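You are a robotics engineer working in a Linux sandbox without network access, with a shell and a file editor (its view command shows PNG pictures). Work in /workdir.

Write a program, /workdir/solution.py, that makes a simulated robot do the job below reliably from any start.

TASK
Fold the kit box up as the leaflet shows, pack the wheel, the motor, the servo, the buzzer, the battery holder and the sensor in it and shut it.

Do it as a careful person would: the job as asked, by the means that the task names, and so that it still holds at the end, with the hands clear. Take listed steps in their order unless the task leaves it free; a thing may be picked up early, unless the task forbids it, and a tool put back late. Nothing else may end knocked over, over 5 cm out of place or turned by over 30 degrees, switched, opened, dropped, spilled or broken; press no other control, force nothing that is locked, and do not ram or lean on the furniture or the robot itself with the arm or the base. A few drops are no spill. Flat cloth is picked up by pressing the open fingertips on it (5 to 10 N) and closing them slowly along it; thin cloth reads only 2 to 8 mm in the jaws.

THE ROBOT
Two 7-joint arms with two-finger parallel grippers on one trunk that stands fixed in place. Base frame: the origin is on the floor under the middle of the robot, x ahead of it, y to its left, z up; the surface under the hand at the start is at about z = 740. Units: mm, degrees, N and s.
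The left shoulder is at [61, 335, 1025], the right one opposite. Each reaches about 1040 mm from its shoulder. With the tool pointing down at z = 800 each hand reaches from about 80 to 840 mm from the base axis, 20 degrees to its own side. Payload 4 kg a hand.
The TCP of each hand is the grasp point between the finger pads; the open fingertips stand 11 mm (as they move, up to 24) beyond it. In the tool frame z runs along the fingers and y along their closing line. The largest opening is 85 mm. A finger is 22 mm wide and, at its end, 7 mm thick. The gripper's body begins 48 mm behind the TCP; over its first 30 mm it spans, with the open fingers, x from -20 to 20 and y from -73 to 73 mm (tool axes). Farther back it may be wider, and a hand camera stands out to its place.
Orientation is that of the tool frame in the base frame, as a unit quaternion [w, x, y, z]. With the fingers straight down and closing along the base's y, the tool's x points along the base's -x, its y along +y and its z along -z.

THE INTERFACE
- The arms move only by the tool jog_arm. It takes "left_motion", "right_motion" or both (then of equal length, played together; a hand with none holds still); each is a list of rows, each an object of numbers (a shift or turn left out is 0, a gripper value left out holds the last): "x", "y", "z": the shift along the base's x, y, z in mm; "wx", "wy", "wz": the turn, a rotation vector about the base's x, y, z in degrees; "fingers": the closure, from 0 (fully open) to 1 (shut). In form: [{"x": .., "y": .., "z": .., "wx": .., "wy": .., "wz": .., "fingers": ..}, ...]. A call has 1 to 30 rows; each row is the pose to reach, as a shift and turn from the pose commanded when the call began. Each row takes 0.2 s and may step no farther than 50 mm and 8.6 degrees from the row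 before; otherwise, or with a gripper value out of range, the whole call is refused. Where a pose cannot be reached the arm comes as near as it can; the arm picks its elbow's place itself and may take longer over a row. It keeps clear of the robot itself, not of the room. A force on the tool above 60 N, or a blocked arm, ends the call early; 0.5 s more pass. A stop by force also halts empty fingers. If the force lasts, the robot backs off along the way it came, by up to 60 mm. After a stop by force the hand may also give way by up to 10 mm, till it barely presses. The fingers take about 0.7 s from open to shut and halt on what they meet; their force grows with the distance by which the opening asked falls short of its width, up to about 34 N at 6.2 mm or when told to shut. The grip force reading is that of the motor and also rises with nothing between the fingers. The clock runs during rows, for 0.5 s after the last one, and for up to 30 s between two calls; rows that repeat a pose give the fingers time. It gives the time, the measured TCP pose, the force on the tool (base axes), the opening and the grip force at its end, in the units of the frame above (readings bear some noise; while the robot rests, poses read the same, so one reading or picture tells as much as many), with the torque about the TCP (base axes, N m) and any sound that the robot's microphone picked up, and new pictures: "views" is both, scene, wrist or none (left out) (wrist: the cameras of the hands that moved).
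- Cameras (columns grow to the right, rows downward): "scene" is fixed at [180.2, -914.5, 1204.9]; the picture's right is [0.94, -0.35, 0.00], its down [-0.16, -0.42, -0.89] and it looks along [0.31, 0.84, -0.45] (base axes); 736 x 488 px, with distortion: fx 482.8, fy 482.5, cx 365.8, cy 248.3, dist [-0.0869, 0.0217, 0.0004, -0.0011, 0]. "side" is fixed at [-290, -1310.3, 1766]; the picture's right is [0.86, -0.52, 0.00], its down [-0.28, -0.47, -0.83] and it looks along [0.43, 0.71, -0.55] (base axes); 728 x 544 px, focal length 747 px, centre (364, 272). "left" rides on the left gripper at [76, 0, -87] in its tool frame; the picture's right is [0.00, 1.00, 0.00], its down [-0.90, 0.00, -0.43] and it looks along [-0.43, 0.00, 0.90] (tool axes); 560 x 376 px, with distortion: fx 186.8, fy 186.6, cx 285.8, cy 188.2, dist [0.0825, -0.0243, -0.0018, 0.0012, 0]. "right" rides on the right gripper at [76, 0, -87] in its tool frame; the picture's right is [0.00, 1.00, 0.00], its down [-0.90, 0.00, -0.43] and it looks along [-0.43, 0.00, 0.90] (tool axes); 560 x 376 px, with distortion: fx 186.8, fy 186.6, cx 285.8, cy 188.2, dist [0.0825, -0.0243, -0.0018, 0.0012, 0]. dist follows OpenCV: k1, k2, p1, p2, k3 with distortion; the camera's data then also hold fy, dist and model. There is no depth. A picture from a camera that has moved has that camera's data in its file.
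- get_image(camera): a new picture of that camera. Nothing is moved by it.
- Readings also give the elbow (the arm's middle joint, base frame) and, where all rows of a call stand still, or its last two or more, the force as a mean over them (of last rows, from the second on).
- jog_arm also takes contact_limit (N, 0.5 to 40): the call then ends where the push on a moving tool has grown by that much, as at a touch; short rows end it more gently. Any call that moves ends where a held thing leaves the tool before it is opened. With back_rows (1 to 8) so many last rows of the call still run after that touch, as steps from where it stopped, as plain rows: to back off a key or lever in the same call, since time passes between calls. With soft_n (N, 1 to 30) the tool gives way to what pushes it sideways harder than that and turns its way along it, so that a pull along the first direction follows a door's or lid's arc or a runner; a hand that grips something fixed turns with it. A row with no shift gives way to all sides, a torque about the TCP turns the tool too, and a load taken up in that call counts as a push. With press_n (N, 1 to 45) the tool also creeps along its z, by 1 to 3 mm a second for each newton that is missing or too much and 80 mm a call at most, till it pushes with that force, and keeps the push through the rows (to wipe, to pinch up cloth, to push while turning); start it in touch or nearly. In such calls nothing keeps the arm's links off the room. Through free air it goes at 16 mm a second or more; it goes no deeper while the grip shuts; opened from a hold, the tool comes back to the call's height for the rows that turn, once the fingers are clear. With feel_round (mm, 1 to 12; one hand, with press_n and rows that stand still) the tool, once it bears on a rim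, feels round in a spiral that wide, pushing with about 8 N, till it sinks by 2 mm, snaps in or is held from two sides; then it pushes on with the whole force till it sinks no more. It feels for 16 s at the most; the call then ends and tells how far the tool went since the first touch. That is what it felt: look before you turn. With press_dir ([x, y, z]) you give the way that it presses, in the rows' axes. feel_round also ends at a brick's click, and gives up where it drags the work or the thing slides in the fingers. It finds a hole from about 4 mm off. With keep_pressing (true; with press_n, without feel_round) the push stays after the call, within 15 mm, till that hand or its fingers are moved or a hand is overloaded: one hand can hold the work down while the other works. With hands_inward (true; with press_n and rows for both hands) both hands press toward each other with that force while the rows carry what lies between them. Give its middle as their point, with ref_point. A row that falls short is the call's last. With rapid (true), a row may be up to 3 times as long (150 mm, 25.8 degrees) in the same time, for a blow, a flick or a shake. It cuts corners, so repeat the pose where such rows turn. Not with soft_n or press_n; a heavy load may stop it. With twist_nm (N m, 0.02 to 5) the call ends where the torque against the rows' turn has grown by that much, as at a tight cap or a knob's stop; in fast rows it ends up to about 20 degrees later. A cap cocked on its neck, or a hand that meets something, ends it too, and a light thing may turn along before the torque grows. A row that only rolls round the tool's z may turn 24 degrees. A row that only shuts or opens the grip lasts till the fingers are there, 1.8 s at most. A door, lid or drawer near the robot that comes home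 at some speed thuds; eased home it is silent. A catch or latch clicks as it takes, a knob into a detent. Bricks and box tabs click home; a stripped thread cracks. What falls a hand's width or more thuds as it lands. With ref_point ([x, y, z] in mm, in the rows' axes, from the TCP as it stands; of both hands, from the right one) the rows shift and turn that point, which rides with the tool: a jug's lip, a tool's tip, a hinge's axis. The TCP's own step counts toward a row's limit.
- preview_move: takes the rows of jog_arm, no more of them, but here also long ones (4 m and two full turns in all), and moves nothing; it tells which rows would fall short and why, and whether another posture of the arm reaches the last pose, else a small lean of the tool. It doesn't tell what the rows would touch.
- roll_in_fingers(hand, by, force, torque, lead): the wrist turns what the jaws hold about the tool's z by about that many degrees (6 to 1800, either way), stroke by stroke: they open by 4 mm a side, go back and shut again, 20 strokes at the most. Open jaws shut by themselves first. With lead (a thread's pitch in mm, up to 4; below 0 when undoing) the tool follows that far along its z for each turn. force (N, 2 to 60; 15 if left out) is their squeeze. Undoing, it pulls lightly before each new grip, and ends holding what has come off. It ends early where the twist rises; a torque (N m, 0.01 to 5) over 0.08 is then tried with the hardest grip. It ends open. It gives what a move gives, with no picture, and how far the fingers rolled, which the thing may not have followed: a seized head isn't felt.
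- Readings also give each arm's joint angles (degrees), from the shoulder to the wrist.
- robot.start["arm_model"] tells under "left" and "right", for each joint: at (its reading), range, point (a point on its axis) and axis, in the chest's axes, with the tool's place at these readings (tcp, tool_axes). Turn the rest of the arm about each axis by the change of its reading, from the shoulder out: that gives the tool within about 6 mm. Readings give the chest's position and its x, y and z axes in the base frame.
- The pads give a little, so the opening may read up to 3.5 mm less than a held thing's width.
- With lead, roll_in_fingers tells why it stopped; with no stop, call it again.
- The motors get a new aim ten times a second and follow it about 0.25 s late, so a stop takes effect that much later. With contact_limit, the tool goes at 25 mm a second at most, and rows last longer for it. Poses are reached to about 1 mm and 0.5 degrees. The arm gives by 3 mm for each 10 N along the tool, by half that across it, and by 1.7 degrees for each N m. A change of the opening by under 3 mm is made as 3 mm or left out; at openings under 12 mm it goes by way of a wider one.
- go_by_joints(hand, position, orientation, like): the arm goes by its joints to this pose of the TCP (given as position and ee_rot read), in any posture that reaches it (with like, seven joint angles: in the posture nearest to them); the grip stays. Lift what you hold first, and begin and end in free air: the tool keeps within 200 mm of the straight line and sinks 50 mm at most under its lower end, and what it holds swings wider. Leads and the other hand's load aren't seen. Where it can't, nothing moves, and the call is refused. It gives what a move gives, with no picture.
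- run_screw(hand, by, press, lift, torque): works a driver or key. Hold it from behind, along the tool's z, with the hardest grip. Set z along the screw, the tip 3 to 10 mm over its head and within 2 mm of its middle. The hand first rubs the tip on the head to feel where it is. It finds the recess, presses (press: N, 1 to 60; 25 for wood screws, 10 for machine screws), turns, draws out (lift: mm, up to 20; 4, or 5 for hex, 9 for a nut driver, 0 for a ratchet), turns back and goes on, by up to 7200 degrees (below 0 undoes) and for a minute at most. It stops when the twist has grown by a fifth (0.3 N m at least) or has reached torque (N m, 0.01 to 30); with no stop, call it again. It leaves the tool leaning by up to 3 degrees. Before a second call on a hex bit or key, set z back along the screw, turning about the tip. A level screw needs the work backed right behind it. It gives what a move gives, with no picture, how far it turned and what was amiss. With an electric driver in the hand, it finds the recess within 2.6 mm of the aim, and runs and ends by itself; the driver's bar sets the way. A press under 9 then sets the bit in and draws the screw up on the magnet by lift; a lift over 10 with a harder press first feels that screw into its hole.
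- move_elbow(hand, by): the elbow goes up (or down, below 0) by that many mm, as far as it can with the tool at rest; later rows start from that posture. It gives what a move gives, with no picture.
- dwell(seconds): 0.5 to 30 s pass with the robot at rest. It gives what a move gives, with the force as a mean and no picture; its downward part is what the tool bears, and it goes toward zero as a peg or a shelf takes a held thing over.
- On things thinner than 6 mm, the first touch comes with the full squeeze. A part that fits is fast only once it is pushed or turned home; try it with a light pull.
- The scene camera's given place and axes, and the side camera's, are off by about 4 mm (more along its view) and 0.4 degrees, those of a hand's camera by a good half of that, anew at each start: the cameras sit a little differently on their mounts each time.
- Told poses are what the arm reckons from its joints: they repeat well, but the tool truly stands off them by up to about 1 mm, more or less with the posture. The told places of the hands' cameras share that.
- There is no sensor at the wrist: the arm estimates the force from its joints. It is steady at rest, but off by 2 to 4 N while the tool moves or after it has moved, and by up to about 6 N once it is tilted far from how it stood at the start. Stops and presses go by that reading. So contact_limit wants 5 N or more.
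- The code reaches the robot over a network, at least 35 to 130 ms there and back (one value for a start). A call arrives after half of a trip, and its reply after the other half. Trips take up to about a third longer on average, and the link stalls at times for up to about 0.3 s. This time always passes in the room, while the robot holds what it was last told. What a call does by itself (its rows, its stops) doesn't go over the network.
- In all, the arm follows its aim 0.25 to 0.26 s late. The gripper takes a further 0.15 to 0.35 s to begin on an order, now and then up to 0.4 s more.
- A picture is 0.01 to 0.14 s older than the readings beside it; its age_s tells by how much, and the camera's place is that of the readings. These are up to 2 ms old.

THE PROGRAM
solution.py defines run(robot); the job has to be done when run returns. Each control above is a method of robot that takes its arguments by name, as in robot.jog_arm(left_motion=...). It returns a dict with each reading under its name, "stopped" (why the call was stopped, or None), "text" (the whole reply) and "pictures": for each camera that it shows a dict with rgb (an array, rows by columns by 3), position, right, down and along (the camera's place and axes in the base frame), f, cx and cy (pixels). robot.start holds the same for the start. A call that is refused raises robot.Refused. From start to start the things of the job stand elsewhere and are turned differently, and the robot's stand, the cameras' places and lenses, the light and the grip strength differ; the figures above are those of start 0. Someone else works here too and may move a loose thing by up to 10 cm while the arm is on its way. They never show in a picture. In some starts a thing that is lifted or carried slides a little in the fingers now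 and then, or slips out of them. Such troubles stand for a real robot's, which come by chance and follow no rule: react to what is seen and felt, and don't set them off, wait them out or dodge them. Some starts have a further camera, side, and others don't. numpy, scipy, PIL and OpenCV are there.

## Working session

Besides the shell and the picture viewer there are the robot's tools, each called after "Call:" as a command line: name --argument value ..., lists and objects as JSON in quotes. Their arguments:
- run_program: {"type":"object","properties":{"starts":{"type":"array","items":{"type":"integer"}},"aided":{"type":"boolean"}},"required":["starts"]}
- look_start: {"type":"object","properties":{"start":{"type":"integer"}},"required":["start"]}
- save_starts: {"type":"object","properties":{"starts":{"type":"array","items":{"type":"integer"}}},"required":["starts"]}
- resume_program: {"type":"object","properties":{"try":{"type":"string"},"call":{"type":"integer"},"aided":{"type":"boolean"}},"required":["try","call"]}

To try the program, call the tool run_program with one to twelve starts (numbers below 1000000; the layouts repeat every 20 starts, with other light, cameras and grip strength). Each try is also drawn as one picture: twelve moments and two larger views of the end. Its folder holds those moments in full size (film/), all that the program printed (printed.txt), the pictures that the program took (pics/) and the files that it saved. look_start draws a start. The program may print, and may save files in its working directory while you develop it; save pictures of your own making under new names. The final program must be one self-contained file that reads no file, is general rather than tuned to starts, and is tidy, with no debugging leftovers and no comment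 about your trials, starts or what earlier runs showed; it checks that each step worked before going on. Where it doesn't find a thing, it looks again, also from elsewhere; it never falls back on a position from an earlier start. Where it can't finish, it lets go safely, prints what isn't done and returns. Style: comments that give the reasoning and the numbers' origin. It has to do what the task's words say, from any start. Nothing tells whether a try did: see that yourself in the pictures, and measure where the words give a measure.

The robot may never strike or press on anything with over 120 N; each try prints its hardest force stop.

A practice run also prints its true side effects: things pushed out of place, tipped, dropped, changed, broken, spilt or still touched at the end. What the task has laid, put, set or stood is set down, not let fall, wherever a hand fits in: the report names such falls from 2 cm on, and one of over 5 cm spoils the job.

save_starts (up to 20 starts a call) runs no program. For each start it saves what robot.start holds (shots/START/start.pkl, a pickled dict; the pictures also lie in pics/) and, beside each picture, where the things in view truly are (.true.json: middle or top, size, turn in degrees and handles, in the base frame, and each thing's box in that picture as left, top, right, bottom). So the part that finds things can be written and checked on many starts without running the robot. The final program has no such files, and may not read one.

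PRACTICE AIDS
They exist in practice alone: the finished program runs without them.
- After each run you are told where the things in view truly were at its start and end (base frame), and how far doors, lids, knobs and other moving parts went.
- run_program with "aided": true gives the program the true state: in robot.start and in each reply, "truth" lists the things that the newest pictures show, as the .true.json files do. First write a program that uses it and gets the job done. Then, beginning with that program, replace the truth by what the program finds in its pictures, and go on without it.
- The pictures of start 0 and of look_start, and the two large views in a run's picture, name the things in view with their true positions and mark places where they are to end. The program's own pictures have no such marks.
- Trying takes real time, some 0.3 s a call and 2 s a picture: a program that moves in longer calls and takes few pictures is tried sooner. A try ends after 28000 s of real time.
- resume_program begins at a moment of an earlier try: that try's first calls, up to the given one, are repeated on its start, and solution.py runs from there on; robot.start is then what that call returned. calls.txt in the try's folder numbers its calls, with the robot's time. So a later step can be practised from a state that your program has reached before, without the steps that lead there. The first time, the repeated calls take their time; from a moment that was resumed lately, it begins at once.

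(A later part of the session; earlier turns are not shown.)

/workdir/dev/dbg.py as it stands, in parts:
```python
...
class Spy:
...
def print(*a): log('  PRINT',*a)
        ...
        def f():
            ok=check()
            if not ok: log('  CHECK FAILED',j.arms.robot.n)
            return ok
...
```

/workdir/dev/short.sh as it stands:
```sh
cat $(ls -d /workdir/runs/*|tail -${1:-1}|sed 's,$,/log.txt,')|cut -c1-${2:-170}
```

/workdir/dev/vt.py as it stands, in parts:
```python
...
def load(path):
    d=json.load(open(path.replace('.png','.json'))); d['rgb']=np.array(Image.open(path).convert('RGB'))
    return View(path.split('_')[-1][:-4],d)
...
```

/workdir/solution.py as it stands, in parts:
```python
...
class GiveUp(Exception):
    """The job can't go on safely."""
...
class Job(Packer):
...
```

```bash
cd /workdir && awk '/^# flap/{f=1} f' runs/102_start37/log.txt | cut -c1-190 | head -90
```

```text
# flap call 313 t=670 real 559
  STOP 314 stopped in row 3 (left hand): the held thing left the tool; the commanded pose is now the measured one
  look 321 456,-198,0.6 d[-1.4, -1.7, -0.0] err[-0.7, -1.3, 0.6] q0.99
  look 330 457,-196,0.7 d[0.5, 1.9, 0.1] err[-0.1, 0.6, 0.7] q0.79
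  look 344 457,-196,0.3 d[0.0, -0.0, -0.0] err[0.2, -0.1, 0.3] q0.85 flap=51/59
# pack-bat call 344 t=716 real 596
  see 353 bat r280 0.31 [556.0, 186.0] g9 err[0.8, 0.3],0 z9 tilt0
  see 353 whe r280 0.09 [370.0, 191.0] g9 err[0.3, -0.5],1 z9 tilt0
  see 353 ser r280 0.28 [463.0, 269.0] g9 err[0.9, 0.4],-1 z9 tilt0
  see 353 mot r280 0.28 [461.0, 189.0] g9 err[-1.3, 0.6],1 z9 tilt0
  see 353 buz r280 0.23 [371.0, 274.0] g9 err[0.5, 0.6],-1 z9 tilt0
  see 353 sen r280 0.38 [559.0, 266.0] g9 err[0.8, -0.2],1 z9 tilt0
  see 356 bat r120 0.36 [556.0, 186.0] g9 err[1.3, 0.3],1 z9 tilt0
  gap 361 33.9
  STOP 365 stopped in row 19 (left hand): the force on the tool changed by as much as was asked; the commanded pose now l
  look 371 455,-196,-0.2 d[-2.2, 0.2, -0.5] err[-0.1, -0.8, -0.2] q0.90 (flap 59)
  see 371 bat r100 0.26 [456.0, -235.0] g3 err[-1.2, 0.8],-1 z3 tilt0 in box [1.0, -39.0]
# pack-whe call 371 t=799 real 769
  see 374 whe r120 0.19 [368.0, 191.0] g9 err[-0.4, 0.6],-1 z9 tilt0
  gap 379 49.9
  STOP 383 stopped in row 19 (left hand): the force on the tool changed by as much as was asked; the commanded pose now l
  look 389 455,-196,-0.2 d[-0.0, 0.1, 0.0] err[-0.1, -0.7, -0.2] q0.88 (flap 59)
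  see 389 whe r100 0.19 [402.0, -220.0] g3 err[-0.0, -0.9],0 z3 tilt0 in box [-53.0, -25.0]
# pack-ser call 389 t=857 real 807
  see 392 ser r120 0.34 [463.0, 268.0] g9 err[0.8, 1.1],-1 z9 tilt0
  gap 397 41.9
  STOP 401 stopped in row 3 (left hand): the force on the tool changed by as much as was asked; the commanded pose now li
  short 401 72.0 limit 6
  STOP 403 stopped in row 3 (left hand): the force on the tool changed by as much as was asked; the commanded pose now li
  short 403 44.3 limit 6
  look 409 455,-196,-0.2 d[0.0, 0.0, 0.0] err[-10.1, 129.3, 11.8] q0.30 (flap 59)
  see 409 ser r100 NONE -0.49 ([466.0, 267.0, 780.0], 9) 
  see 412 ser r280 0.24 [455.0, 269.0] g9 err[11.0, -0.6],0 z26 tilt9
  see 415 ser r120 0.22 [455.0, 269.0] g9 err[11.6, -1.0],0 z26 tilt9
  gap 420 35.5
  STOP 424 stopped in row 7 (left hand): the force on the tool changed by as much as was asked; the commanded pose now li
  short 424 55.2 limit 6
  STOP 426 stopped in row 11 (left hand): the force on the tool changed by as much as was asked; the commanded pose now l
  short 426 10.4 limit 6
  look 432 455,-196,-0.2 d[0.0, 0.0, 0.0] err[-11.1, 130.3, 12.8] q0.30 (flap 59)
  see 432 ser r100 NONE -0.46 ([466.0, 265.0, 780.0], 9) 
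  see 435 ser r280 0.24 [456.0, 266.0] g9 err[10.5, -0.4],-1 z26 tilt9
  see 438 ser r120 0.22 [455.0, 268.0] g9 err[11.1, -1.5],1 z26 tilt9
  STOP 447 stopped in row 7 (left hand): the force on the tool changed by as much as was asked; the commanded pose now li
  short 447 55.1 limit 6
  STOP 449 stopped in row 11 (left hand): the force on the tool changed by as much as was asked; the commanded pose now l
  short 449 10.0 limit 6
  look 455 455,-196,-0.2 d[0.0, 0.0, 0.0] err[-11.1, 130.3, 12.8] q0.30 (flap 59)
  see 455 ser r100 NONE -0.46 ([467.0, 265.0, 780.0], 9) 
  see 458 ser r280 0.24 [456.0, 266.0] g9 err[10.7, -0.6],-1 z26 tilt9
  see 461 ser r120 0.22 [456.0, 266.0] g9 err[11.0, -0.7],0 z26 tilt9
  STOP 470 stopped in row 8 (left hand): the force on the tool changed by as much as was asked; the commanded pose now li
  short 470 55.1 limit 6
  STOP 472 stopped in row 11 (left hand): the force on the tool changed by as much as was asked; the commanded pose now l
  short 472 10.4 limit 6
  look 478 455,-196,-0.2 d[0.0, 0.0, 0.0] err[-11.1, 130.3, 12.8] q0.30 (flap 59)
  see 478 ser r100 NONE -0.46 ([467.0, 263.0, 780.0], 9) 
  see 481 ser r280 0.23 [457.0, 264.0] g9 err[10.0, -0.2],0 z26 tilt9
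  see 484 ser r120 0.22 [456.0, 265.0] g9 err[11.4, -1.3],0 z26 tilt9
  STOP 493 stopped in row 7 (left hand): the force on the tool changed by as much as was asked; the commanded pose now li
  short 493 55.0 limit 6
  STOP 495 stopped in row 11 (left hand): the force on the tool changed by as much as was asked; the commanded pose now l
  short 495 12.3 limit 6
  look 501 455,-196,-0.2 d[0.0, 0.0, 0.0] err[-11.1, 130.3, 12.8] q0.30 (flap 59)
  see 501 ser r100 NONE -0.46 ([466.0, 262.0, 780.0], 9) 
  see 504 ser r280 0.24 [456.0, 262.0] g9 err[10.4, 0.0],-3 z26 tilt9
  see 507 ser r120 0.23 [455.0, 264.0] g9 err[10.7, -1.2],0 z26 tilt9
  STOP 516 stopped in row 7 (left hand): the force on the tool changed by as much as was asked; the commanded pose now li
  short 516 55.0 limit 6
  STOP 518 stopped in row 11 (left hand): the force on the tool changed by as much as was asked; the commanded pose now l
  short 518 10.6 limit 6
  look 524 455,-196,-0.2 d[0.0, 0.0, 0.0] err[-11.1, 130.3, 12.8] q0.30 (flap 59)
  see 524 ser r100 NONE -0.46 ([466.0, 261.0, 780.0], 9) 
  CHECK FAILED 524
  PRINT Not yet right: pack-ser.
  see 527 ser r280 0.24 [455.0, 261.0] g9 err[11.0, 0.1],-1 z26 tilt9
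  see 530 ser r120 0.21 [455.0, 263.0] g9 err[11.2, -1.2],-1 z26 tilt9
  STOP 539 stopped in row 7 (left hand): the force on the tool changed by as much as was asked; the commanded pose now li
  short 539 55.2 limit 6
  STOP 541 stopped in row 12 (left hand): the force on the tool changed by as much as was asked; the commanded pose now l
  short 541 9.4 limit 6
  look 547 455,-196,-0.2 d[0.0, 0.0, 0.0] err[-11.1, 130.3, 12.8] q0.30 (flap 59)
  see 547 ser r100 NONE -0.47 ([466.0, 259.0, 780.0], 8) 
  see 550 ser r280 0.24 [455.0, 259.0] g9 err[11.0, 0.1],-1 z26 tilt8
  see 553 ser r120 0.22 [455.0, 261.0] g9 err[11.2, -1.2],-1 z26 tilt8
  STOP 562 stopped in row 8 (left hand): the force on the tool changed by as much as was asked; the commanded pose now li
  short 562 55.4 limit 6
  STOP 564 stopped in row 11 (left hand): the force on the tool changed by as much as was asked; the commanded pose now l
  short 564 10.2 limit 6
  look 570 455,-196,-0.2 d[0.0, 0.0, 0.0] err[-11.1, 131.3, 12.8] q0.30 (flap 59)
```

```bash
cd /workdir && cat src/f_pack.py
```

```text
# ---------------------------------------------------------------------------- packing

# The folded walls, seen from above.
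WALLS = [block(-98, -95, -90, 93), block(95, 98, -90, 93), block(-98, 98, 84, 93),
         block(-98, 98, -93, -87)]
# Places in front of the left arm to look for parts from, each with the camera's azimuth.
LOOKOUTS = [(515, 260, 0), (455, 60, 0), (600, 280, -90), (370, 280, -90), (455, -120, 0)]
WAYS = disc(1, step=5).T


def clearance(shapes, places, obstacles):
    """How far convex shapes, set at each place, keep from convex obstacles; below 0 they meet."""
    room, reach = np.full(places.shape[:-1], np.inf), places @ WAYS
    for shape in shapes:
        for obstacle in obstacles:
            gaps = (obstacle @ WAYS).min(0) - (shape @ WAYS).max(0) - reach
            room = np.minimum(room, gaps.max(-1))
    return room


def finger_room(gap, yaw, places, others):
    """A finger is 13 mm thick at the parts' height, and 31 mm at the walls' top."""
    def prints(thickness):
        return [turned(block(-PAD, PAD, s * gap / 2, s * (gap / 2 + thickness)), yaw)
                for s in (-1, 1)]
    return np.minimum(clearance(prints(13), places, others), clearance(prints(31), places, WALLS))


class Packer(Folder):
    """Packs the parts with the left hand, on whose side they lie."""

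    def __init__(self, robot):
        super().__init__(robot)
        self.seen = {}  # each part's newest sighting
        self.felt = {}  # where the hand has felt parts come to rest on the box's floor

    def view_of(self, place, azimuth, height):
        """A picture with the place in its middle: the camera looks back at the tool's axis."""
        self.arms.travel("left", tips(vec(*place, TABLE + height), down(azimuth), OPEN))
        return self.arms.view("left")

    def spot(self, part, view, middle, reach):
        """Notes where a part lies, or forgets its place if it isn't to be seen."""
        self.seen[part] = spot_part(part, view, self.mounts["left"], middle, reach, self.box)
        if self.seen[part].merit < 0:
            del self.seen[part]

    def look_in_box(self, parts):
        view = self.view_of(self.box.placed(0, -35), 90, 150)
        self.look([view])
        for part in parts:
            self.spot(part, view, self.box.placed(0, 0), 100)

    def search(self, part):
        """Looks from one place after another till the part is seen, noting others on the way."""
        for x, y, azimuth in LOOKOUTS:
            if part not in self.seen:
                view = self.view_of(vec(x, y), azimuth, 220)
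                for other in [other for other in PARTS if other not in self.seen]:
                    self.spot(other, view, vec(x, y), 280)
        if part not in self.seen:
            if part not in self.felt:
                raise GiveUp(f"the {part.name} isn't to be seen")
            self.seen[part] = self.felt[part]

    def neighbours(self, part):
        """The other parts' outlines in the box frame."""
        return [self.box.local(seen.outline)
                for other, seen in self.seen.items() if other is not part]

    def grip_room(self, part, grip):
        seen = self.seen[part]
        return finger_room(part.grips[grip] + 16, seen.yaw + grip - self.box["yaw"],
                           self.box.local(seen.place), self.neighbours(part))

    def free_place(self, part, grip):
        """The place nearest a part's slot with room for it and the fingers, and the hand's turn."""
        places, others = np.mgrid[-70:71, -64:61].reshape(2, -1).T, self.neighbours(part)
        later = [vec(*other.slot[:2]) + turned(other.outline, other.slot[2])
                 for other in PARTS[PARTS.index(part) + 1:]]
        choices = []
        for yaw in (0, 90):
            # Which way round the part comes to lie depends on the wrist's range.
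            body = [turned(part.outline, yaw - grip + flip) for flip in (0, 180)]
            # The lid's wings and flap need 9 mm along the walls.
            room = np.min([finger_room(part.grips[grip] + 8, yaw, places, others),
                           clearance(body, places, others), clearance(body, places, WALLS) - 9], 0)
            # A part is seen and set down to about 2 mm; less room than that costs dear.
            cost = (np.linalg.norm(places - part.slot[:2], axis=1) + 10 * np.maximum(2 - room, 0)
                    + 3 * np.maximum(2 - clearance(body, places, later), 0))
            choices.append((cost.min(), *places[cost.argmin()], yaw))
        return min(choices)[1:]

    def hand_poses(self, part, grip):
        """The poses to take a part and to set it down in, as upright as the arm allows."""
        seen, width = self.seen[part], part.grips[grip]
        x, y, yaw = self.free_place(part, grip)
        goal = self.box.placed(x, y)

        def pose(place, ground, azimuth, lean, roll):
            # The fingertips stay 2.5 mm off the ground, however the tool leans.
            z = TABLE + ground[0] + 2.5 + PAD * abs(sin(lean)) + width / 2 * abs(sin(roll))
            return tips(vec(*place, z), down(azimuth) @ turn(EY, lean) @ turn(EX, roll), width)

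        def rating(pair):
            (a, room_a), (b, room_b) = map(self.arms.kinematics["left"].posture, pair)
            # The wrist can't pass its end, so the turn on the way has to be the short one.
            wrist = abs(a[6] - b[6])
            return min(room_a, room_b, 15) - 0.02 * wrist - 100 * (wrist > 150)

        def preference(pair):
            # The room's wall may stand as near as y = 480: the camera is best kept away from it.
            camera = pair[0].position + 76 * pair[0].axes[:, 0]
            return rating(pair) - 0.3 * max(camera[1] - 420, 0)
        for lean, roll in ((0, 0), (8, 0), (-8, 0), (0, 6), (0, -6),
                           (16, 0), (-16, 0), (0, 12), (0, -12)):
            best = max(((pose(seen.place, seen.ground, seen.yaw + grip + first, lean, roll),
                         pose(goal, FLOOR, self.box["yaw"] + yaw + second, lean, 0))
                        for first in (0, 180) for second in (0, 180)), key=preference)
            if rating(best) > 0:
                return best
        raise GiveUp(f"the {part.name} is out of reach")

    def pick_up(self, part, balked):
        """Returns the pose to set the part down in, or None if it isn't in the fingers.

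        `balked` lists the places and grips that have failed, so that another grip is tried there.
        """
        def best_grip():
            place = self.seen[part].place
            return max(part.grips, key=lambda grip: min(self.grip_room(part, grip), 3) - 8 * sum(
                grip == old and np.linalg.norm(place - there) < 8 for there, old in balked))
        arms, before = self.arms, self.seen[part]
        take, _ = self.hand_poses(part, best_grip())
        # Near the box the fingertips have to pass over its 57 mm walls.
        above = 75 if (abs(self.box.local(before.place)) < 170).all() else 55
        arms.travel("left", take.opened(OPEN).raised(above))
        # It may have been moved meanwhile, and from here it is seen much better.
        self.spot(part, arms.view("left"), before.place, 120)
        if part not in self.seen or np.linalg.norm(self.seen[part].place - before.place) > 20:
            print(f"The {part.name} isn't where it was seen.")
            return None
        grip = best_grip()
        take, put = self.hand_poses(part, grip)
        wide = take.opened(min(take.gap + np.clip(16 + self.grip_room(part, grip), 10, 20), OPEN))
        arms.travel("left", wide.raised(above - 15))
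        short = arms.feel_down("left", wide, 8)
        # The board's edge may stop a finger up to 9 mm short; anything higher is a part or a wall.
        if short < 10:
            take = take.raised(short + 5 if short > 2 else 0).opened(0)
            arms.move({"left": [take]})
            arms.move({"left": [take.raised(35)]}, step=12)
            if arms.holds_part("left"):
                return put
        print(f"The grip on the {part.name} has failed.")
        arms.move({"left": [wide.raised(above)]})
        balked.append((self.seen[part].place, grip))
        return None

    def put_in(self, part, put):
        """Carries a part low up to the box, lifts it over the wall and sets it down.

        Returns whether it has stayed in the fingers all the way.
        """
        arms, put, start = self.arms, put.opened(0), self.arms.aim["left"]
        here = self.box.local(start.position[:2])
        # At 155 mm from the box's middle, the hand may turn without touching the walls.
        before = start if abs(here).max() < 155 else Pose(
            vec(*self.box.placed(*here * 155 / abs(here).max()), start.position[2]), put.axes, 0)
        over = put.raised(68)  # 14 mm above the walls, as a part may sag in the fingers
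        path = [before, before.raised(over.position[2] - before.position[2]), over]
        for pose in path:
            arms.move({"left": [pose]}, step=30)
            if not arms.holds_part("left"):
                return False
        short = arms.feel_down("left", put.raised(-4), 6)
        if not arms.holds_part("left"):
            return False
        if short > 30:
            # Higher than any part: the box isn't where it was.  The part goes back meanwhile.
            arms.move({"left": path[::-1] + [start]}, step=30)
            arms.feel_down("left", start.raised(-45), 6)
        else:
            yaw = self.seen[part].yaw + to_rotvec(put.axes @ start.axes.T)[2]
            self.felt[part] = Sighting(part, 1, put.position[:2], yaw, FLOOR)
        free = arms.aim["left"].opened(arms.gap("left") + 9)
        arms.move({"left": [free]})
        arms.move({"left": [free.raised(20), free.raised(80)]}, step=20)
        return True

    def lies_packed(self, part):
        """In the box, and 6 mm or more from its walls."""
        seen = self.seen.get(part)
        return bool(seen and seen.ground is FLOOR
                    and clearance([self.box.local(seen.outline)], np.zeros(2), WALLS) > 6)

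    def fell_in(self, part):
        """A part that fell into the box is to be set down properly, if the fingers reach it."""
        return part not in self.felt and max(self.grip_room(part, grip) for grip in part.grips) > 0

    def pack(self, part):
        """A part that is moved or slips out on the way is sought and taken again."""
        if self.arms.holding:
            # The folding is over: both hands make way.
            self.travel("right", behind_lid(240))
            self.release()
        balked = []
        for attempt in range(6):
            self.search(part)
            if self.lies_packed(part) and not (attempt < 4 and self.fell_in(part)):
                return
            put = self.pick_up(part, balked)
            if put:
                self.felt.pop(part, None)
                if not self.put_in(part, put):
                    print(f"The {part.name} has slipped out of the fingers.")
                self.arms.lift("left", 60)
                self.look_in_box([part])

    def pack_strays(self):
        """Takes stock of the box, and fetches back what has left it."""
        self.look_in_box(PARTS)
        for part in PARTS:
            self.pack(part)
```

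```bash
cd /workdir && sed -n '/^def search_near/,/^def find_blank/p' src/c_see.py; sed -n '/^class Sighting/,/^def /p;/^FLOOR/p;/^PARTS/,/^]/p' src/d_parts.py; python3 - <<'P'
import cv2,numpy as np,glob
fs=sorted(glob.glob('/workdir/runs/102_start37/pics/*left.png')); print([f.split('/')[-1] for f in fs][-45:-25])
P
```

```text
def search_near(box, views, mounts, span):
    """The likeliest place of a box that has shifted by up to `span` and turned a little."""
    shifts = np.arange(-span, span + 1, 10)
    places = [box.changed({"x": box["x"] + x, "y": box["y"] + y, "yaw": box["yaw"] + yaw})
              for x in shifts for y in shifts for yaw in (-6, -3, 0, 3, 6)]
    return max(places, key=lambda place: likeness(place, views, mounts, reach=5))


# A map of the table: the base-frame x and y of cells 4 mm wide.
CELL = 4.0
MAP_X, MAP_Y = np.meshgrid(np.arange(0, 1000, CELL), np.arange(-800, 600, CELL))


def brown_map(views, mounts):
    """For each cell, from -1 (bare table) to 1 (card or wood); 0 where it isn't seen."""
    cells = np.stack([MAP_X, MAP_Y, np.full(MAP_X.shape, TABLE + 2 * HALF)], -1)
    votes = np.zeros(MAP_X.shape, np.float32)
    for view in views:
        pixels = view.project(cells, mounts[view.camera])
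        brown = sample(view.brown, pixels)
        seen = view.holds(pixels) & (sample(view.light, pixels) > np.log(120))
        # The table and the card are the two commonest colours: part them half way.
        middle = np.mean(np.percentile(brown[seen], [25, 92]))
        votes += np.tanh((brown - middle) / 0.03) * seen
    return votes.clip(-1, 1)


def blank_shape(yaw, middle, size):
    """The flat blank drawn in cells, with the middle of its floor at `middle`."""
    shape = np.zeros(size, np.uint8)
    for *_, outline in PANELS.values():
        corners = turned(np.array(outline), yaw) / CELL + middle
        cv2.fillPoly(shape, [np.round(corners).astype(np.int32)], 1)
    return shape


def find_blank(views, mounts):
PARTS = [
    Part("battery holder",
         [(block(-31, 31, -17, 17), 0, 17, BLACK), (block(-22, 5, -7.5, -2.5), 17, 17, STEEL),
          (block(17, 26, 5.5, 10), 17, 18, RED)],
         grips={0: 34, 90: 62}, slot=(0, -38, 90), least=0.55),
    Part("wheel",
         [(disc(25), 0, 18, BLACK), (disc(19.5), 18, 18, WHITE), (disc(17), 18, 18, (70, 60, 50))]
         + [(turned(block(0, 18, -1, 1), yaw), 18, 18, WHITE) for yaw in range(0, 360, 72)]
         + [(disc(5), 18, 18, WHITE), (disc(2), 18, 18, BLACK)],
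         grips=dict.fromkeys((0, 90, 45, 135), 50), slot=(-54, -24, 0), least=0.6),
    Part("servo",
         [(block(-16.5, 0.5, 19, 21), 2, 18, WHITE), (block(-27, 27, 5.5, 8), 0, 19, BLACK),
          (block(-20, 20, -21, 15), 0, 20, BLACK), (block(-15, 15, -15, -1), 20, 20, PURPLE),
          (block(-13, 13, -10.5, -5.5), 20, 20, LILAC)],
         grips={0: 42, 90: 54}, slot=(53, -26, 0), least=0.6),
    Part("motor",
         [(block(24, 29, -9, 9), 2, 17, BLACK), (block(7, 25, -10, 10), 1, 18, STEEL),
          (block(-30, 7, -11, 11), 0, 19, YELLOW), (disc(2.7, -19), 19, 23, WHITE)],
         grips={0: 22, 90: 60}, slot=(4, 37, 90), least=0.65),
    Part("buzzer",
         [(block(-22, 22, -3.5, 3.5), 0, 2, WHITE), (disc(15), 0, 18, WHITE),
          (disc(2.5), 18, 18, BLACK)],
         grips=dict.fromkeys((0, 45, 135, 90), 30), slot=(-42, 46, 90), least=0.65),
    Part("sensor",
         [(block(-24, 24, -11, 11), 0, 5, BLUE)]
         + [prism for x in (-13, 13)
            for prism in ((disc(8, x), 5, 18, STEEL), (disc(6.5, x), 18, 18, BLACK))],
         grips={0: 22, 90: 48}, slot=(47, 44, 90), least=0.5),
]
class Sighting:
    """Where a part seems to lie; `merit` is above 0 where it looks like enough to itself."""

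    def __init__(self, part, score, place, yaw, ground):
        self.merit, self.place, self.yaw, self.ground = score - part.least, place, yaw, ground
        self.outline = place + turned(part.outline, yaw)


def match_part(part, view, mount, middle, reach, cell, yaws, ground, count=1):
['511_left.png', '514_left.png', '531_left.png', '535_left.png', '538_left.png', '555_left.png', '559_left.png', '562_left.png', '579_left.png', '583_left.png', '586_left.png', '603_left.png', '607_left.png', '610_left.png', '627_left.png', '631_left.png', '634_left.png', '651_left.png', '655_left.png', '658_left.png']
```

```bash
cd /workdir && ls runs/102_start37/pics | awk -F_ '$1>=370 && $1<=412' | tr '\n' ' '; ls runs/102_start37/film; sed -n '392,410p' runs/102_start37/calls.txt | tr '\n' ';'
```

```text
376_right.json 376_right.png 391_right.json 391_right.png 400_left.json 400_left.png 404_left.json 404_left.png 00_0s.png
01_67s.png
02_119s.png
03_195s.png
04_308s.png
05_487s.png
06_669s.png
07_939s.png
08_1271s.png
09_1598s.png
10_1975s.png
11_2368s.png
392 867.4 s get_image;393 870.9 s go_by_joints;394 872.1 s jog_arm;395 874.9 s jog_arm;396 877.0 s jog_arm;397 878.1 s jog_arm;398 880.9 s jog_arm;399 881.6 s jog_arm;400 883.6 s jog_arm;401 884.7 s jog_arm;402 889.3 s jog_arm;403 890.4 s jog_arm;404 891.6 s jog_arm;405 893.3 s jog_arm;406 894.4 s jog_arm;407 902.2 s go_by_joints;408 903.5 s jog_arm;409 903.6 s get_image;410 939.2 s go_by_joints;
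```

```bash
cd /workdir && ./mkd pack-mot pack-ser 102_start37 pack-ser && python3 - <<'P'
s=open('/workdir/solution.py').read()
s+='''
_pi=Job.put_in
def put_in(j,part,put):
    _pi(j,part,put); SPY.verbose=0; raise GiveUp('seen enough')
Job.put_in=put_in
'''
open('/workdir/solution.py','w').write(s)
P
```

```text
resume at call 389
```

Call:
resume_program --try "102_start37" --call 389 --aided true

```text
start 37: the program ran to its end; ended at 920 s after 41 calls; force stops 0; side effects: none; picture: runs/103_start37/film.png
truly, at the start (base frame, mm): kit box middle [458.0, -98.0, 741.0], turned -179.0 degrees; wheel middle [369.0, 191.0, 758.0], turned 88.0 degrees; kit box inside top [458.0, -100.0, 743.0], turned -179.0 degrees; motor middle [460.0, 190.0, 760.0], turned 180.0 degrees; servo middle [464.0, 269.0, 759.0], turned 175.0 degrees; buzzer middle [372.0, 275.0, 758.0], turned 173.0 degrees; battery holder middle [557.0, 186.0, 758.0], turned 176.0 degrees; sensor middle [560.0, 266.0, 758.0], turned -179.0 degrees; goods board middle [470.0, 229.0, 744.0], turned 88.0 degrees; kit box right front ear middle [332.0, 16.0, 741.0], turned to -0.0 degrees (shut 90.0, open 0.0); kit box right side middle [335.0, -101.0, 741.0], turned to 0.0 degrees (shut 90.0, open 0.0); kit box front wall middle [455.0, 20.0, 741.0], turned to -0.0 degrees (shut 90.0, open 0.0); kit box wall top middle [454.0, 50.0, 741.0], turned to -0.0 degrees (shut 90.0, open 0.0); kit box inner wall middle [454.0, 79.0, 741.0], turned to -0.0 degrees (shut 90.0, open 0.0); kit box right back ear middle [338.0, -219.0, 741.0], turned to 0.0 degrees (shut 90.0, open 0.0); kit box back wall middle [461.0, -217.0, 741.0], turned to -0.0 degrees (shut 90.0, open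 0.0)
truly, at the end (base frame, mm): kit box middle [455.0, -195.0, 741.0], turned 180.0 degrees; wheel middle [401.0, -220.0, 752.0], turned 77.0 degrees; kit box inside top [455.0, -197.0, 743.0], turned 180.0 degrees; motor middle [460.0, 190.0, 760.0], turned 180.0 degrees; servo middle [460.0, 122.0, 750.0], turned 177.0 degrees; buzzer middle [372.0, 275.0, 758.0], turned 173.0 degrees; battery holder middle [457.0, -234.0, 752.0], turned 90.0 degrees; sensor middle [560.0, 266.0, 758.0], turned -179.0 degrees; kit box wall top middle [455.0, -107.0, 794.0], turned to 92.5 degrees (shut 90.0, open 0.0); kit box front wall middle [456.0, -103.0, 768.0], turned to 89.5 degrees (shut 90.0, open 0.0); kit box inner wall middle [455.0, -110.0, 768.0], turned to 86.7 degrees (shut 90.0, open 0.0); kit box left side middle [552.0, -196.0, 768.0], turned to 89.5 degrees (shut 90.0, open 0.0); kit box right side middle [358.0, -194.0, 768.0], turned to 89.5 degrees (shut 90.0, open 0.0); kit box lid flap middle [453.0, -463.0, 892.0], turned to 59.1 degrees (shut 90.0, open 0.0); kit box left back ear middle [522.0, -283.0, 768.0], turned to 90.4 degrees (shut 90.0, open 0.0); kit box right back ear middle [387.0, -283.0, 768.0], turned to 89.9 degrees (shut 90.0, open 0.0)
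truly, parts that move: kit box right front ear turns from 90 (shut) to 0 (open) degrees: -0 at the start, -27.9 to 155.6 on the way, 89.6 at the end; kit box right side turns from 90 (shut) to 0 (open) degrees: 0 at the start, 0 to 146.9 on the way, 89.5 at the end; kit box front wall turns from 90 (shut) to 0 (open) degrees: -0 at the start, -0 to 90.5 on the way, 89.5 at the end; kit box wall top turns from 90 (shut) to 0 (open) degrees: -0 at the start, -0 to 98.2 on the way, 92.5 at the end; kit box inner wall turns from 90 (shut) to 0 (open) degrees: -0 at the start, -0.8 to 109.5 on the way, 86.7 at the end; kit box right back ear turns from 90 (shut) to 0 (open) degrees: 0 at the start, -27.9 to 155.8 on the way, 89.9 at the end; kit box back wall turns from 90 (shut) to 0 (open) degrees: -0 at the start, -0 to 16.1 on the way, 16.1 at the end; kit box left side turns from 90 (shut) to 0 (open) degrees: 0 at the start, 0 to 152.6 on the way, 89.5 at the end
```

```bash
cd /workdir && bash dev/short.sh 1 135; ls $(ls -d runs/*|tail -1) | tr '\n' ' '
```

```text
# pack-ser call 389 t=0 real 0
    392 go_ e311 l[0,0,-1]g85 r[3,0,-2]g0 x=455 y=-195 yaw=0 flap=59 lid=25 wing+=92 wing-=93 back=16 ear+-=90 ear--=90
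    395 jog e310 l[2,-1,-1]g85 r[2,0,-2]g0
  see 396 bat r280 NONE -0.12 ([457.0, -234.0, 752.0], 0) 
  see 396 whe r280 NONE -0.31 ([401.0, -220.0, 752.0], 0) 
  see 396 ser r280 0.27 [464.0, 269.0] g9 err[0.2, 0.3],1 z9 tilt0
  see 396 mot r280 0.28 [461.0, 190.0] g9 err[-1.3, 0.5],-1 z9 tilt0
  see 396 buz r280 0.24 [372.0, 274.0] g9 err[0.0, 0.6],1 z9 tilt0
  see 396 sen r280 0.38 [560.0, 266.0] g9 err[0.1, 0.4],0 z9 tilt0
    399 go_ e304 l[0,0,2]g85 r[2,0,-1]g0 top=92 front=90
    402 jog e304 l[-1,1,2]g85 r[2,0,-1]g0
  see 403 ser r120 0.34 [464.0, 268.0] g9 err[0.1, 0.8],1 z9 tilt0
    406 go_ e303 l[-1,2,1]g85 r[2,0,-1]g0
    409 jog e301 l[-1,2,2]g62 r[2,0,-1]g0
    412 jog e297 l[-1,2,3]g62 r[2,0,-1]g0
    415 jog e297 l[-1,3,3]g42 r[2,0,-1]g0
    418 jog e301 l[-1,0,1]g42 r[2,1,-1]g0
  gap 418 41.9
  STOP 419 stopped in row 6 (left hand): the held thing left the tool; the commanded pose is now the measured one
    421 jog e203 l[0,0,1]g12 r[2,0,-2]g0 inner=87 ear++=90 ear-+=90
    424 jog e120 l[-1,1,2]g0 r[2,0,-2]g0 side+=90 side-=90
  gap 424 0.0
FAIL seen enough
calls.txt film film.png log.txt parts.pkl pics printed.txt solution.py states.pkl v391_scene.png v392_side.png v394_scene.png v395_side.png v398_scene.png v399_side.png v401_scene.png v402_side.png v405_scene.png v406_side.png v408_scene.png v409_side.png v411_scene.png v412_side.png v414_scene.png v415_side.png v417_scene.png v418_side.png v420_scene.png v421_side.png v423_scene.png v424_side.png 
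```

```bash
cd /workdir && cat > solution.py <<'E'
import cv2, numpy as np
def run(robot):
    for c in ('scene','left'):
        r=robot.get_image(camera=c); cv2.imwrite(f'v_{c}.png',np.asarray(r['pictures'][c]['rgb'])[...,::-1])
    t=r['truth']; t=t.get('things',t) if isinstance(t,dict) else t
    print(r['left_position'],r['left_finger_gap'],[(x['name'],x['centre'],x.get('tilt'),x.get('foot_top_z')) for x in t if x['name'] in('servo','kit box','motor')])
E
```

```text
(no output)
```

Call:
resume_program --try "102_start37" --call 400 --aided true

```text
start 37: the program crashed; ended at 884 s after 2 calls; force stops 0; side effects: kit servo is still touched; picture: runs/104_start37/film.png
truly, at the start (base frame, mm): kit box middle [458.0, -98.0, 741.0], turned -179.0 degrees; wheel middle [369.0, 191.0, 758.0], turned 88.0 degrees; kit box inside top [458.0, -100.0, 743.0], turned -179.0 degrees; motor middle [460.0, 190.0, 760.0], turned 180.0 degrees; servo middle [464.0, 269.0, 759.0], turned 175.0 degrees; buzzer middle [372.0, 275.0, 758.0], turned 173.0 degrees; battery holder middle [557.0, 186.0, 758.0], turned 176.0 degrees; sensor middle [560.0, 266.0, 758.0], turned -179.0 degrees; goods board middle [470.0, 229.0, 744.0], turned 88.0 degrees; kit box right front ear middle [332.0, 16.0, 741.0], turned to -0.0 degrees (shut 90.0, open 0.0); kit box right side middle [335.0, -101.0, 741.0], turned to 0.0 degrees (shut 90.0, open 0.0); kit box front wall middle [455.0, 20.0, 741.0], turned to -0.0 degrees (shut 90.0, open 0.0); kit box wall top middle [454.0, 50.0, 741.0], turned to -0.0 degrees (shut 90.0, open 0.0); kit box inner wall middle [454.0, 79.0, 741.0], turned to -0.0 degrees (shut 90.0, open 0.0); kit box right back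 ear middle [338.0, -219.0, 741.0], turned to 0.0 degrees (shut 90.0, open 0.0); kit box back wall middle [461.0, -217.0, 741.0], turned to -0.0 degrees (shut 90.0, open 0.0)
truly, at the end (base frame, mm): kit box middle [455.0, -195.0, 741.0], turned 180.0 degrees; wheel middle [401.0, -220.0, 752.0], turned 77.0 degrees; kit box inside top [455.0, -197.0, 743.0], turned 180.0 degrees; motor middle [460.0, 190.0, 760.0], turned 180.0 degrees; servo middle [508.0, -222.0, 821.0], turned -180.0 degrees; buzzer middle [372.0, 275.0, 758.0], turned 173.0 degrees; battery holder middle [457.0, -234.0, 752.0], turned 90.0 degrees; sensor middle [560.0, 266.0, 758.0], turned -179.0 degrees; kit box left side middle [552.0, -196.0, 768.0], turned to 89.5 degrees (shut 90.0, open 0.0); kit box left back ear middle [522.0, -283.0, 768.0], turned to 90.4 degrees (shut 90.0, open 0.0); kit box wall top middle [455.0, -107.0, 794.0], turned to 92.5 degrees (shut 90.0, open 0.0); kit box left front ear middle [523.0, -107.0, 768.0], turned to 89.6 degrees (shut 90.0, open 0.0); kit box back wall middle [454.0, -312.0, 749.0], turned to 16.1 degrees (shut 90.0, open 0.0); kit box inner wall middle [455.0, -110.0, 768.0], turned to 86.7 degrees (shut 90.0, open 0.0); kit box front wall middle [456.0, -103.0, 768.0], turned to 89.5 degrees (shut 90.0, open 0.0); kit box right back ear middle [387.0, -283.0, 768.0], turned to 89.9 degrees (shut 90.0, open 0.0)
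truly, parts that move: kit box right front ear turns from 90 (shut) to 0 (open) degrees: -0 at the start, -0 to -0 on the way, -0 at the end; kit box right side turns from 90 (shut) to 0 (open) degrees: 0 at the start, 0 to 89.5 on the way, 89.5 at the end; kit box front wall turns from 90 (shut) to 0 (open) degrees: -0 at the start, -0 to 89.5 on the way, 89.5 at the end; kit box wall top turns from 90 (shut) to 0 (open) degrees: -0 at the start, -0 to 92.5 on the way, 92.5 at the end; kit box inner wall turns from 90 (shut) to 0 (open) degrees: -0 at the start, -0 to 86.7 on the way, 86.7 at the end; kit box right back ear turns from 90 (shut) to 0 (open) degrees: 0 at the start, 0 to 89.9 on the way, 89.9 at the end; kit box back wall turns from 90 (shut) to 0 (open) degrees: -0 at the start, -0 to 16.1 on the way, 16.1 at the end; kit box lid flap turns from 90 (shut) to 0 (open) degrees: 59.1 at the start, 59.1 to 59.1 on the way, 59.1 at the end
Traceback (most recent call last):
  File "solution.py", line 6, in run
    print(r['left_position'],r['left_finger_gap'],[(x['name'],x['centre'],x.get('tilt'),x.get('foot_top_z')) for x in t if x['name'] in('servo','kit box','motor')])
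          ~^^^^^^^^^^^^^^^^^
KeyError: 'left_position'
```

```bash
cd /workdir; r=$(ls -d runs/*|tail -1); cat $r/printed.txt; python3 -c "
import cv2,numpy as np
a=cv2.resize(cv2.imread('$r/v_scene.png')[100:350,200:572],None,fx=1.504,fy=1.504); b=cv2.imread('$r/v_left.png')
cv2.imwrite('v/m.png',np.hstack([a[:376],b]))"
```

```text
Traceback (most recent call last):
  File "solution.py", line 6, in run
    print(r['left_position'],r['left_finger_gap'],[(x['name'],x['centre'],x.get('tilt'),x.get('foot_top_z')) for x in t if x['name'] in('servo','kit box','motor')])
          ~^^^^^^^^^^^^^^^^^
KeyError: 'left_position'
```

View /workdir/v/m.png

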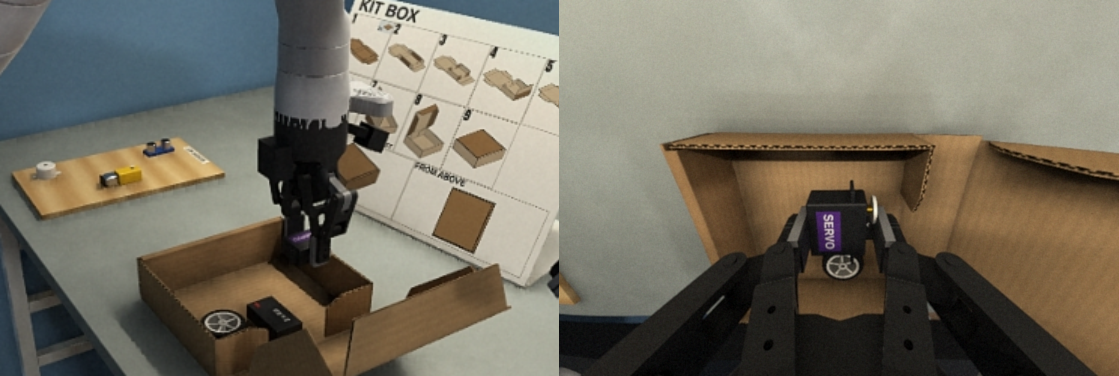

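```bash
cd /workdir && cat > solution.py <<'E'
import cv2, numpy as np
def run(robot):
    print(robot.start['left_position'],robot.start['left_finger_gap'],robot.start['left_ft_force'],robot.start['stopped'])
    for c in ('scene','left'):
        r=robot.get_image(camera=c); cv2.imwrite(f'v_{c}.png',np.asarray(r['pictures'][c]['rgb'])[...,::-1])
        t=r['truth']; t=t.get('things',t) if isinstance(t,dict) else t
        print([(x['name'],x['centre'],x.get('tilt')) for x in t if x['name'] in('servo','kit box','motor')])
E
python3 - <<'P'
import cv2,numpy as np,glob,json
r='/workdir/runs/102_start37/'
print(sorted(f.split('/')[-1] for f in glob.glob(r+'pics/*png') if 395<int(f.split('/')[-1].split('_')[0])<480))
P
```

```text
['400_left.png', '404_left.png', '419_left.png', '423_left.png', '438_left.png', '442_left.png', '459_left.png', '463_left.png', '466_left.png']
```

Call:
resume_program --try "102_start37" --call 403 --aided true

```text
start 37: the program ran to its end; ended at 894 s after 2 calls; force stops 0; side effects: kit board was pushed out of place; kit servo is still touched; picture: runs/105_start37/film.png
truly, at the start (base frame, mm): kit box middle [458.0, -98.0, 741.0], turned -179.0 degrees; wheel middle [369.0, 191.0, 758.0], turned 88.0 degrees; kit box inside top [458.0, -100.0, 743.0], turned -179.0 degrees; motor middle [460.0, 190.0, 760.0], turned 180.0 degrees; servo middle [464.0, 269.0, 759.0], turned 175.0 degrees; buzzer middle [372.0, 275.0, 758.0], turned 173.0 degrees; battery holder middle [557.0, 186.0, 758.0], turned 176.0 degrees; sensor middle [560.0, 266.0, 758.0], turned -179.0 degrees; goods board middle [470.0, 229.0, 744.0], turned 88.0 degrees; kit box right front ear middle [332.0, 16.0, 741.0], turned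 to -0.0 degrees (shut 90.0, open 0.0); kit box right side middle [335.0, -101.0, 741.0], turned to 0.0 degrees (shut 90.0, open 0.0); kit box front wall middle [455.0, 20.0, 741.0], turned to -0.0 degrees (shut 90.0, open 0.0); kit box wall top middle [454.0, 50.0, 741.0], turned to -0.0 degrees (shut 90.0, open 0.0); kit box inner wall middle [454.0, 79.0, 741.0], turned to -0.0 degrees (shut 90.0, open 0.0); kit box right back ear middle [338.0, -219.0, 741.0], turned to 0.0 degrees (shut 90.0, open 0.0); kit box back wall middle [461.0, -217.0, 741.0], turned to -0.0 degrees (shut 90.0, open 0.0)
truly, at the end (base frame, mm): kit box middle [439.0, 228.0, 741.0], turned -179.0 degrees; wheel middle [386.0, 201.0, 752.0], turned 79.0 degrees; kit box inside top [439.0, 226.0, 743.0], turned -179.0 degrees; motor middle [465.0, 365.0, 760.0], turned -177.0 degrees; servo middle [473.0, 259.0, 753.0], turned 175.0 degrees; buzzer middle [371.0, 445.0, 758.0], turned 176.0 degrees; battery holder middle [443.0, 186.0, 752.0], turned 91.0 degrees; sensor middle [560.0, 446.0, 758.0], turned -176.0 degrees; kit box inner wall middle [437.0, 313.0, 768.0], turned to 86.7 degrees (shut 90.0, open 0.0); kit box left front ear middle [504.0, 318.0, 768.0], turned to 89.6 degrees (shut 90.0, open 0.0); kit box front wall middle [437.0, 320.0, 768.0], turned to 89.5 degrees (shut 90.0, open 0.0); kit box left side middle [536.0, 230.0, 768.0], turned to 89.5 degrees (shut 90.0, open 0.0); kit box wall top middle [437.0, 317.0, 794.0], turned to 92.5 degrees (shut 90.0, open 0.0); kit box left back ear middle [508.0, 142.0, 768.0], turned to 90.3 degrees (shut 90.0, open 0.0); kit box right side middle [342.0, 226.0, 768.0], turned to 89.5 degrees (shut 90.0, open 0.0); goods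 board middle [472.0, 407.0, 744.0], turned 91.0 degrees
truly, parts that move: kit box right front ear turns from 90 (shut) to 0 (open) degrees: -0 at the start, -0 to -0 on the way, -0 at the end; kit box right side turns from 90 (shut) to 0 (open) degrees: 0 at the start, 0 to 89.5 on the way, 89.5 at the end; kit box front wall turns from 90 (shut) to 0 (open) degrees: -0 at the start, -0 to 89.5 on the way, 89.5 at the end; kit box wall top turns from 90 (shut) to 0 (open) degrees: -0 at the start, -0 to 92.5 on the way, 92.5 at the end; kit box inner wall turns from 90 (shut) to 0 (open) degrees: -0 at the start, -0 to 86.8 on the way, 86.7 at the end; kit box right back ear turns from 90 (shut) to 0 (open) degrees: 0 at the start, 0 to 89.9 on the way, 89.9 at the end; kit box back wall turns from 90 (shut) to 0 (open) degrees: -0 at the start, -0 to 16.1 on the way, 16.1 at the end; kit box left side turns from 90 (shut) to 0 (open) degrees: 89.5 at the start, 89.5 to 89.5 on the way, 89.5 at the end
[471.6, 259.0, 766.5] 41.9 [-3.3, 1.8, 5.7] stopped in row 2 (left hand): the force on the tool changed by as much as was asked; the commanded pose now lies on the row's line, as far along as the tool got
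[('kit box', [439.0, 228.0, 741.0], 0), ('motor', [465.0, 365.0, 760.0], 0), ('servo', [473.0, 259.0, 753.0], 0)]
[('kit box', [439.0, 228.0, 741.0], 0), ('motor', [465.0, 365.0, 760.0], 0), ('servo', [473.0, 259.0, 753.0], 0)]
```

```bash
cd /workdir && r=$(ls -d runs/*|tail -1); cat $r/printed.txt
```

```text
[471.6, 259.0, 766.5] 41.9 [-3.3, 1.8, 5.7] stopped in row 2 (left hand): the force on the tool changed by as much as was asked; the commanded pose now lies on the row's line, as far along as the tool got
[('kit box', [439.0, 228.0, 741.0], 0), ('motor', [465.0, 365.0, 760.0], 0), ('servo', [473.0, 259.0, 753.0], 0)]
[('kit box', [439.0, 228.0, 741.0], 0), ('motor', [465.0, 365.0, 760.0], 0), ('servo', [473.0, 259.0, 753.0], 0)]
```

```bash
cd /workdir && python3 -c "
import cv2,numpy as np
r='runs/102_start37/pics/'
cv2.imwrite('v/m.png',np.hstack([cv2.imread(r+f) for f in('419_left.png','438_left.png','459_left.png')])[:,:])
import pickle
f=open('runs/102_start37/parts.pkl','rb'); ims=[]
while True:
    d=pickle.load(f)
    if d['n'] in (409,412): ims.append(cv2.imdecode(d['pic']['rgb'],1)[...,::-1]); print(d['n'],[(k,v['centre'],v.get('yaw')) for k,v in d['things'].items() if k in('servo','motor','kit box','wheel','battery holder')])
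    if d['n']>412: break
cv2.imwrite('v/m.png',np.hstack([ims[0],ims[-1]]))"
```

```text
409 [('kit box', [465.0, -325.0, 741.0], 168.0), ('wheel', [408.0, -336.0, 752.0], 66.0), ('motor', [464.0, 268.0, 760.0], 158.0), ('servo', [466.0, 267.0, 780.0], 174.0), ('battery holder', [460.0, -360.0, 752.0], 79.0)]
412 [('kit box', [465.0, -325.0, 741.0], 168.0), ('wheel', [408.0, -336.0, 752.0], 66.0), ('motor', [464.0, 268.0, 760.0], 158.0), ('servo', [466.0, 267.0, 780.0], 174.0), ('battery holder', [460.0, -360.0, 752.0], 79.0)]
```

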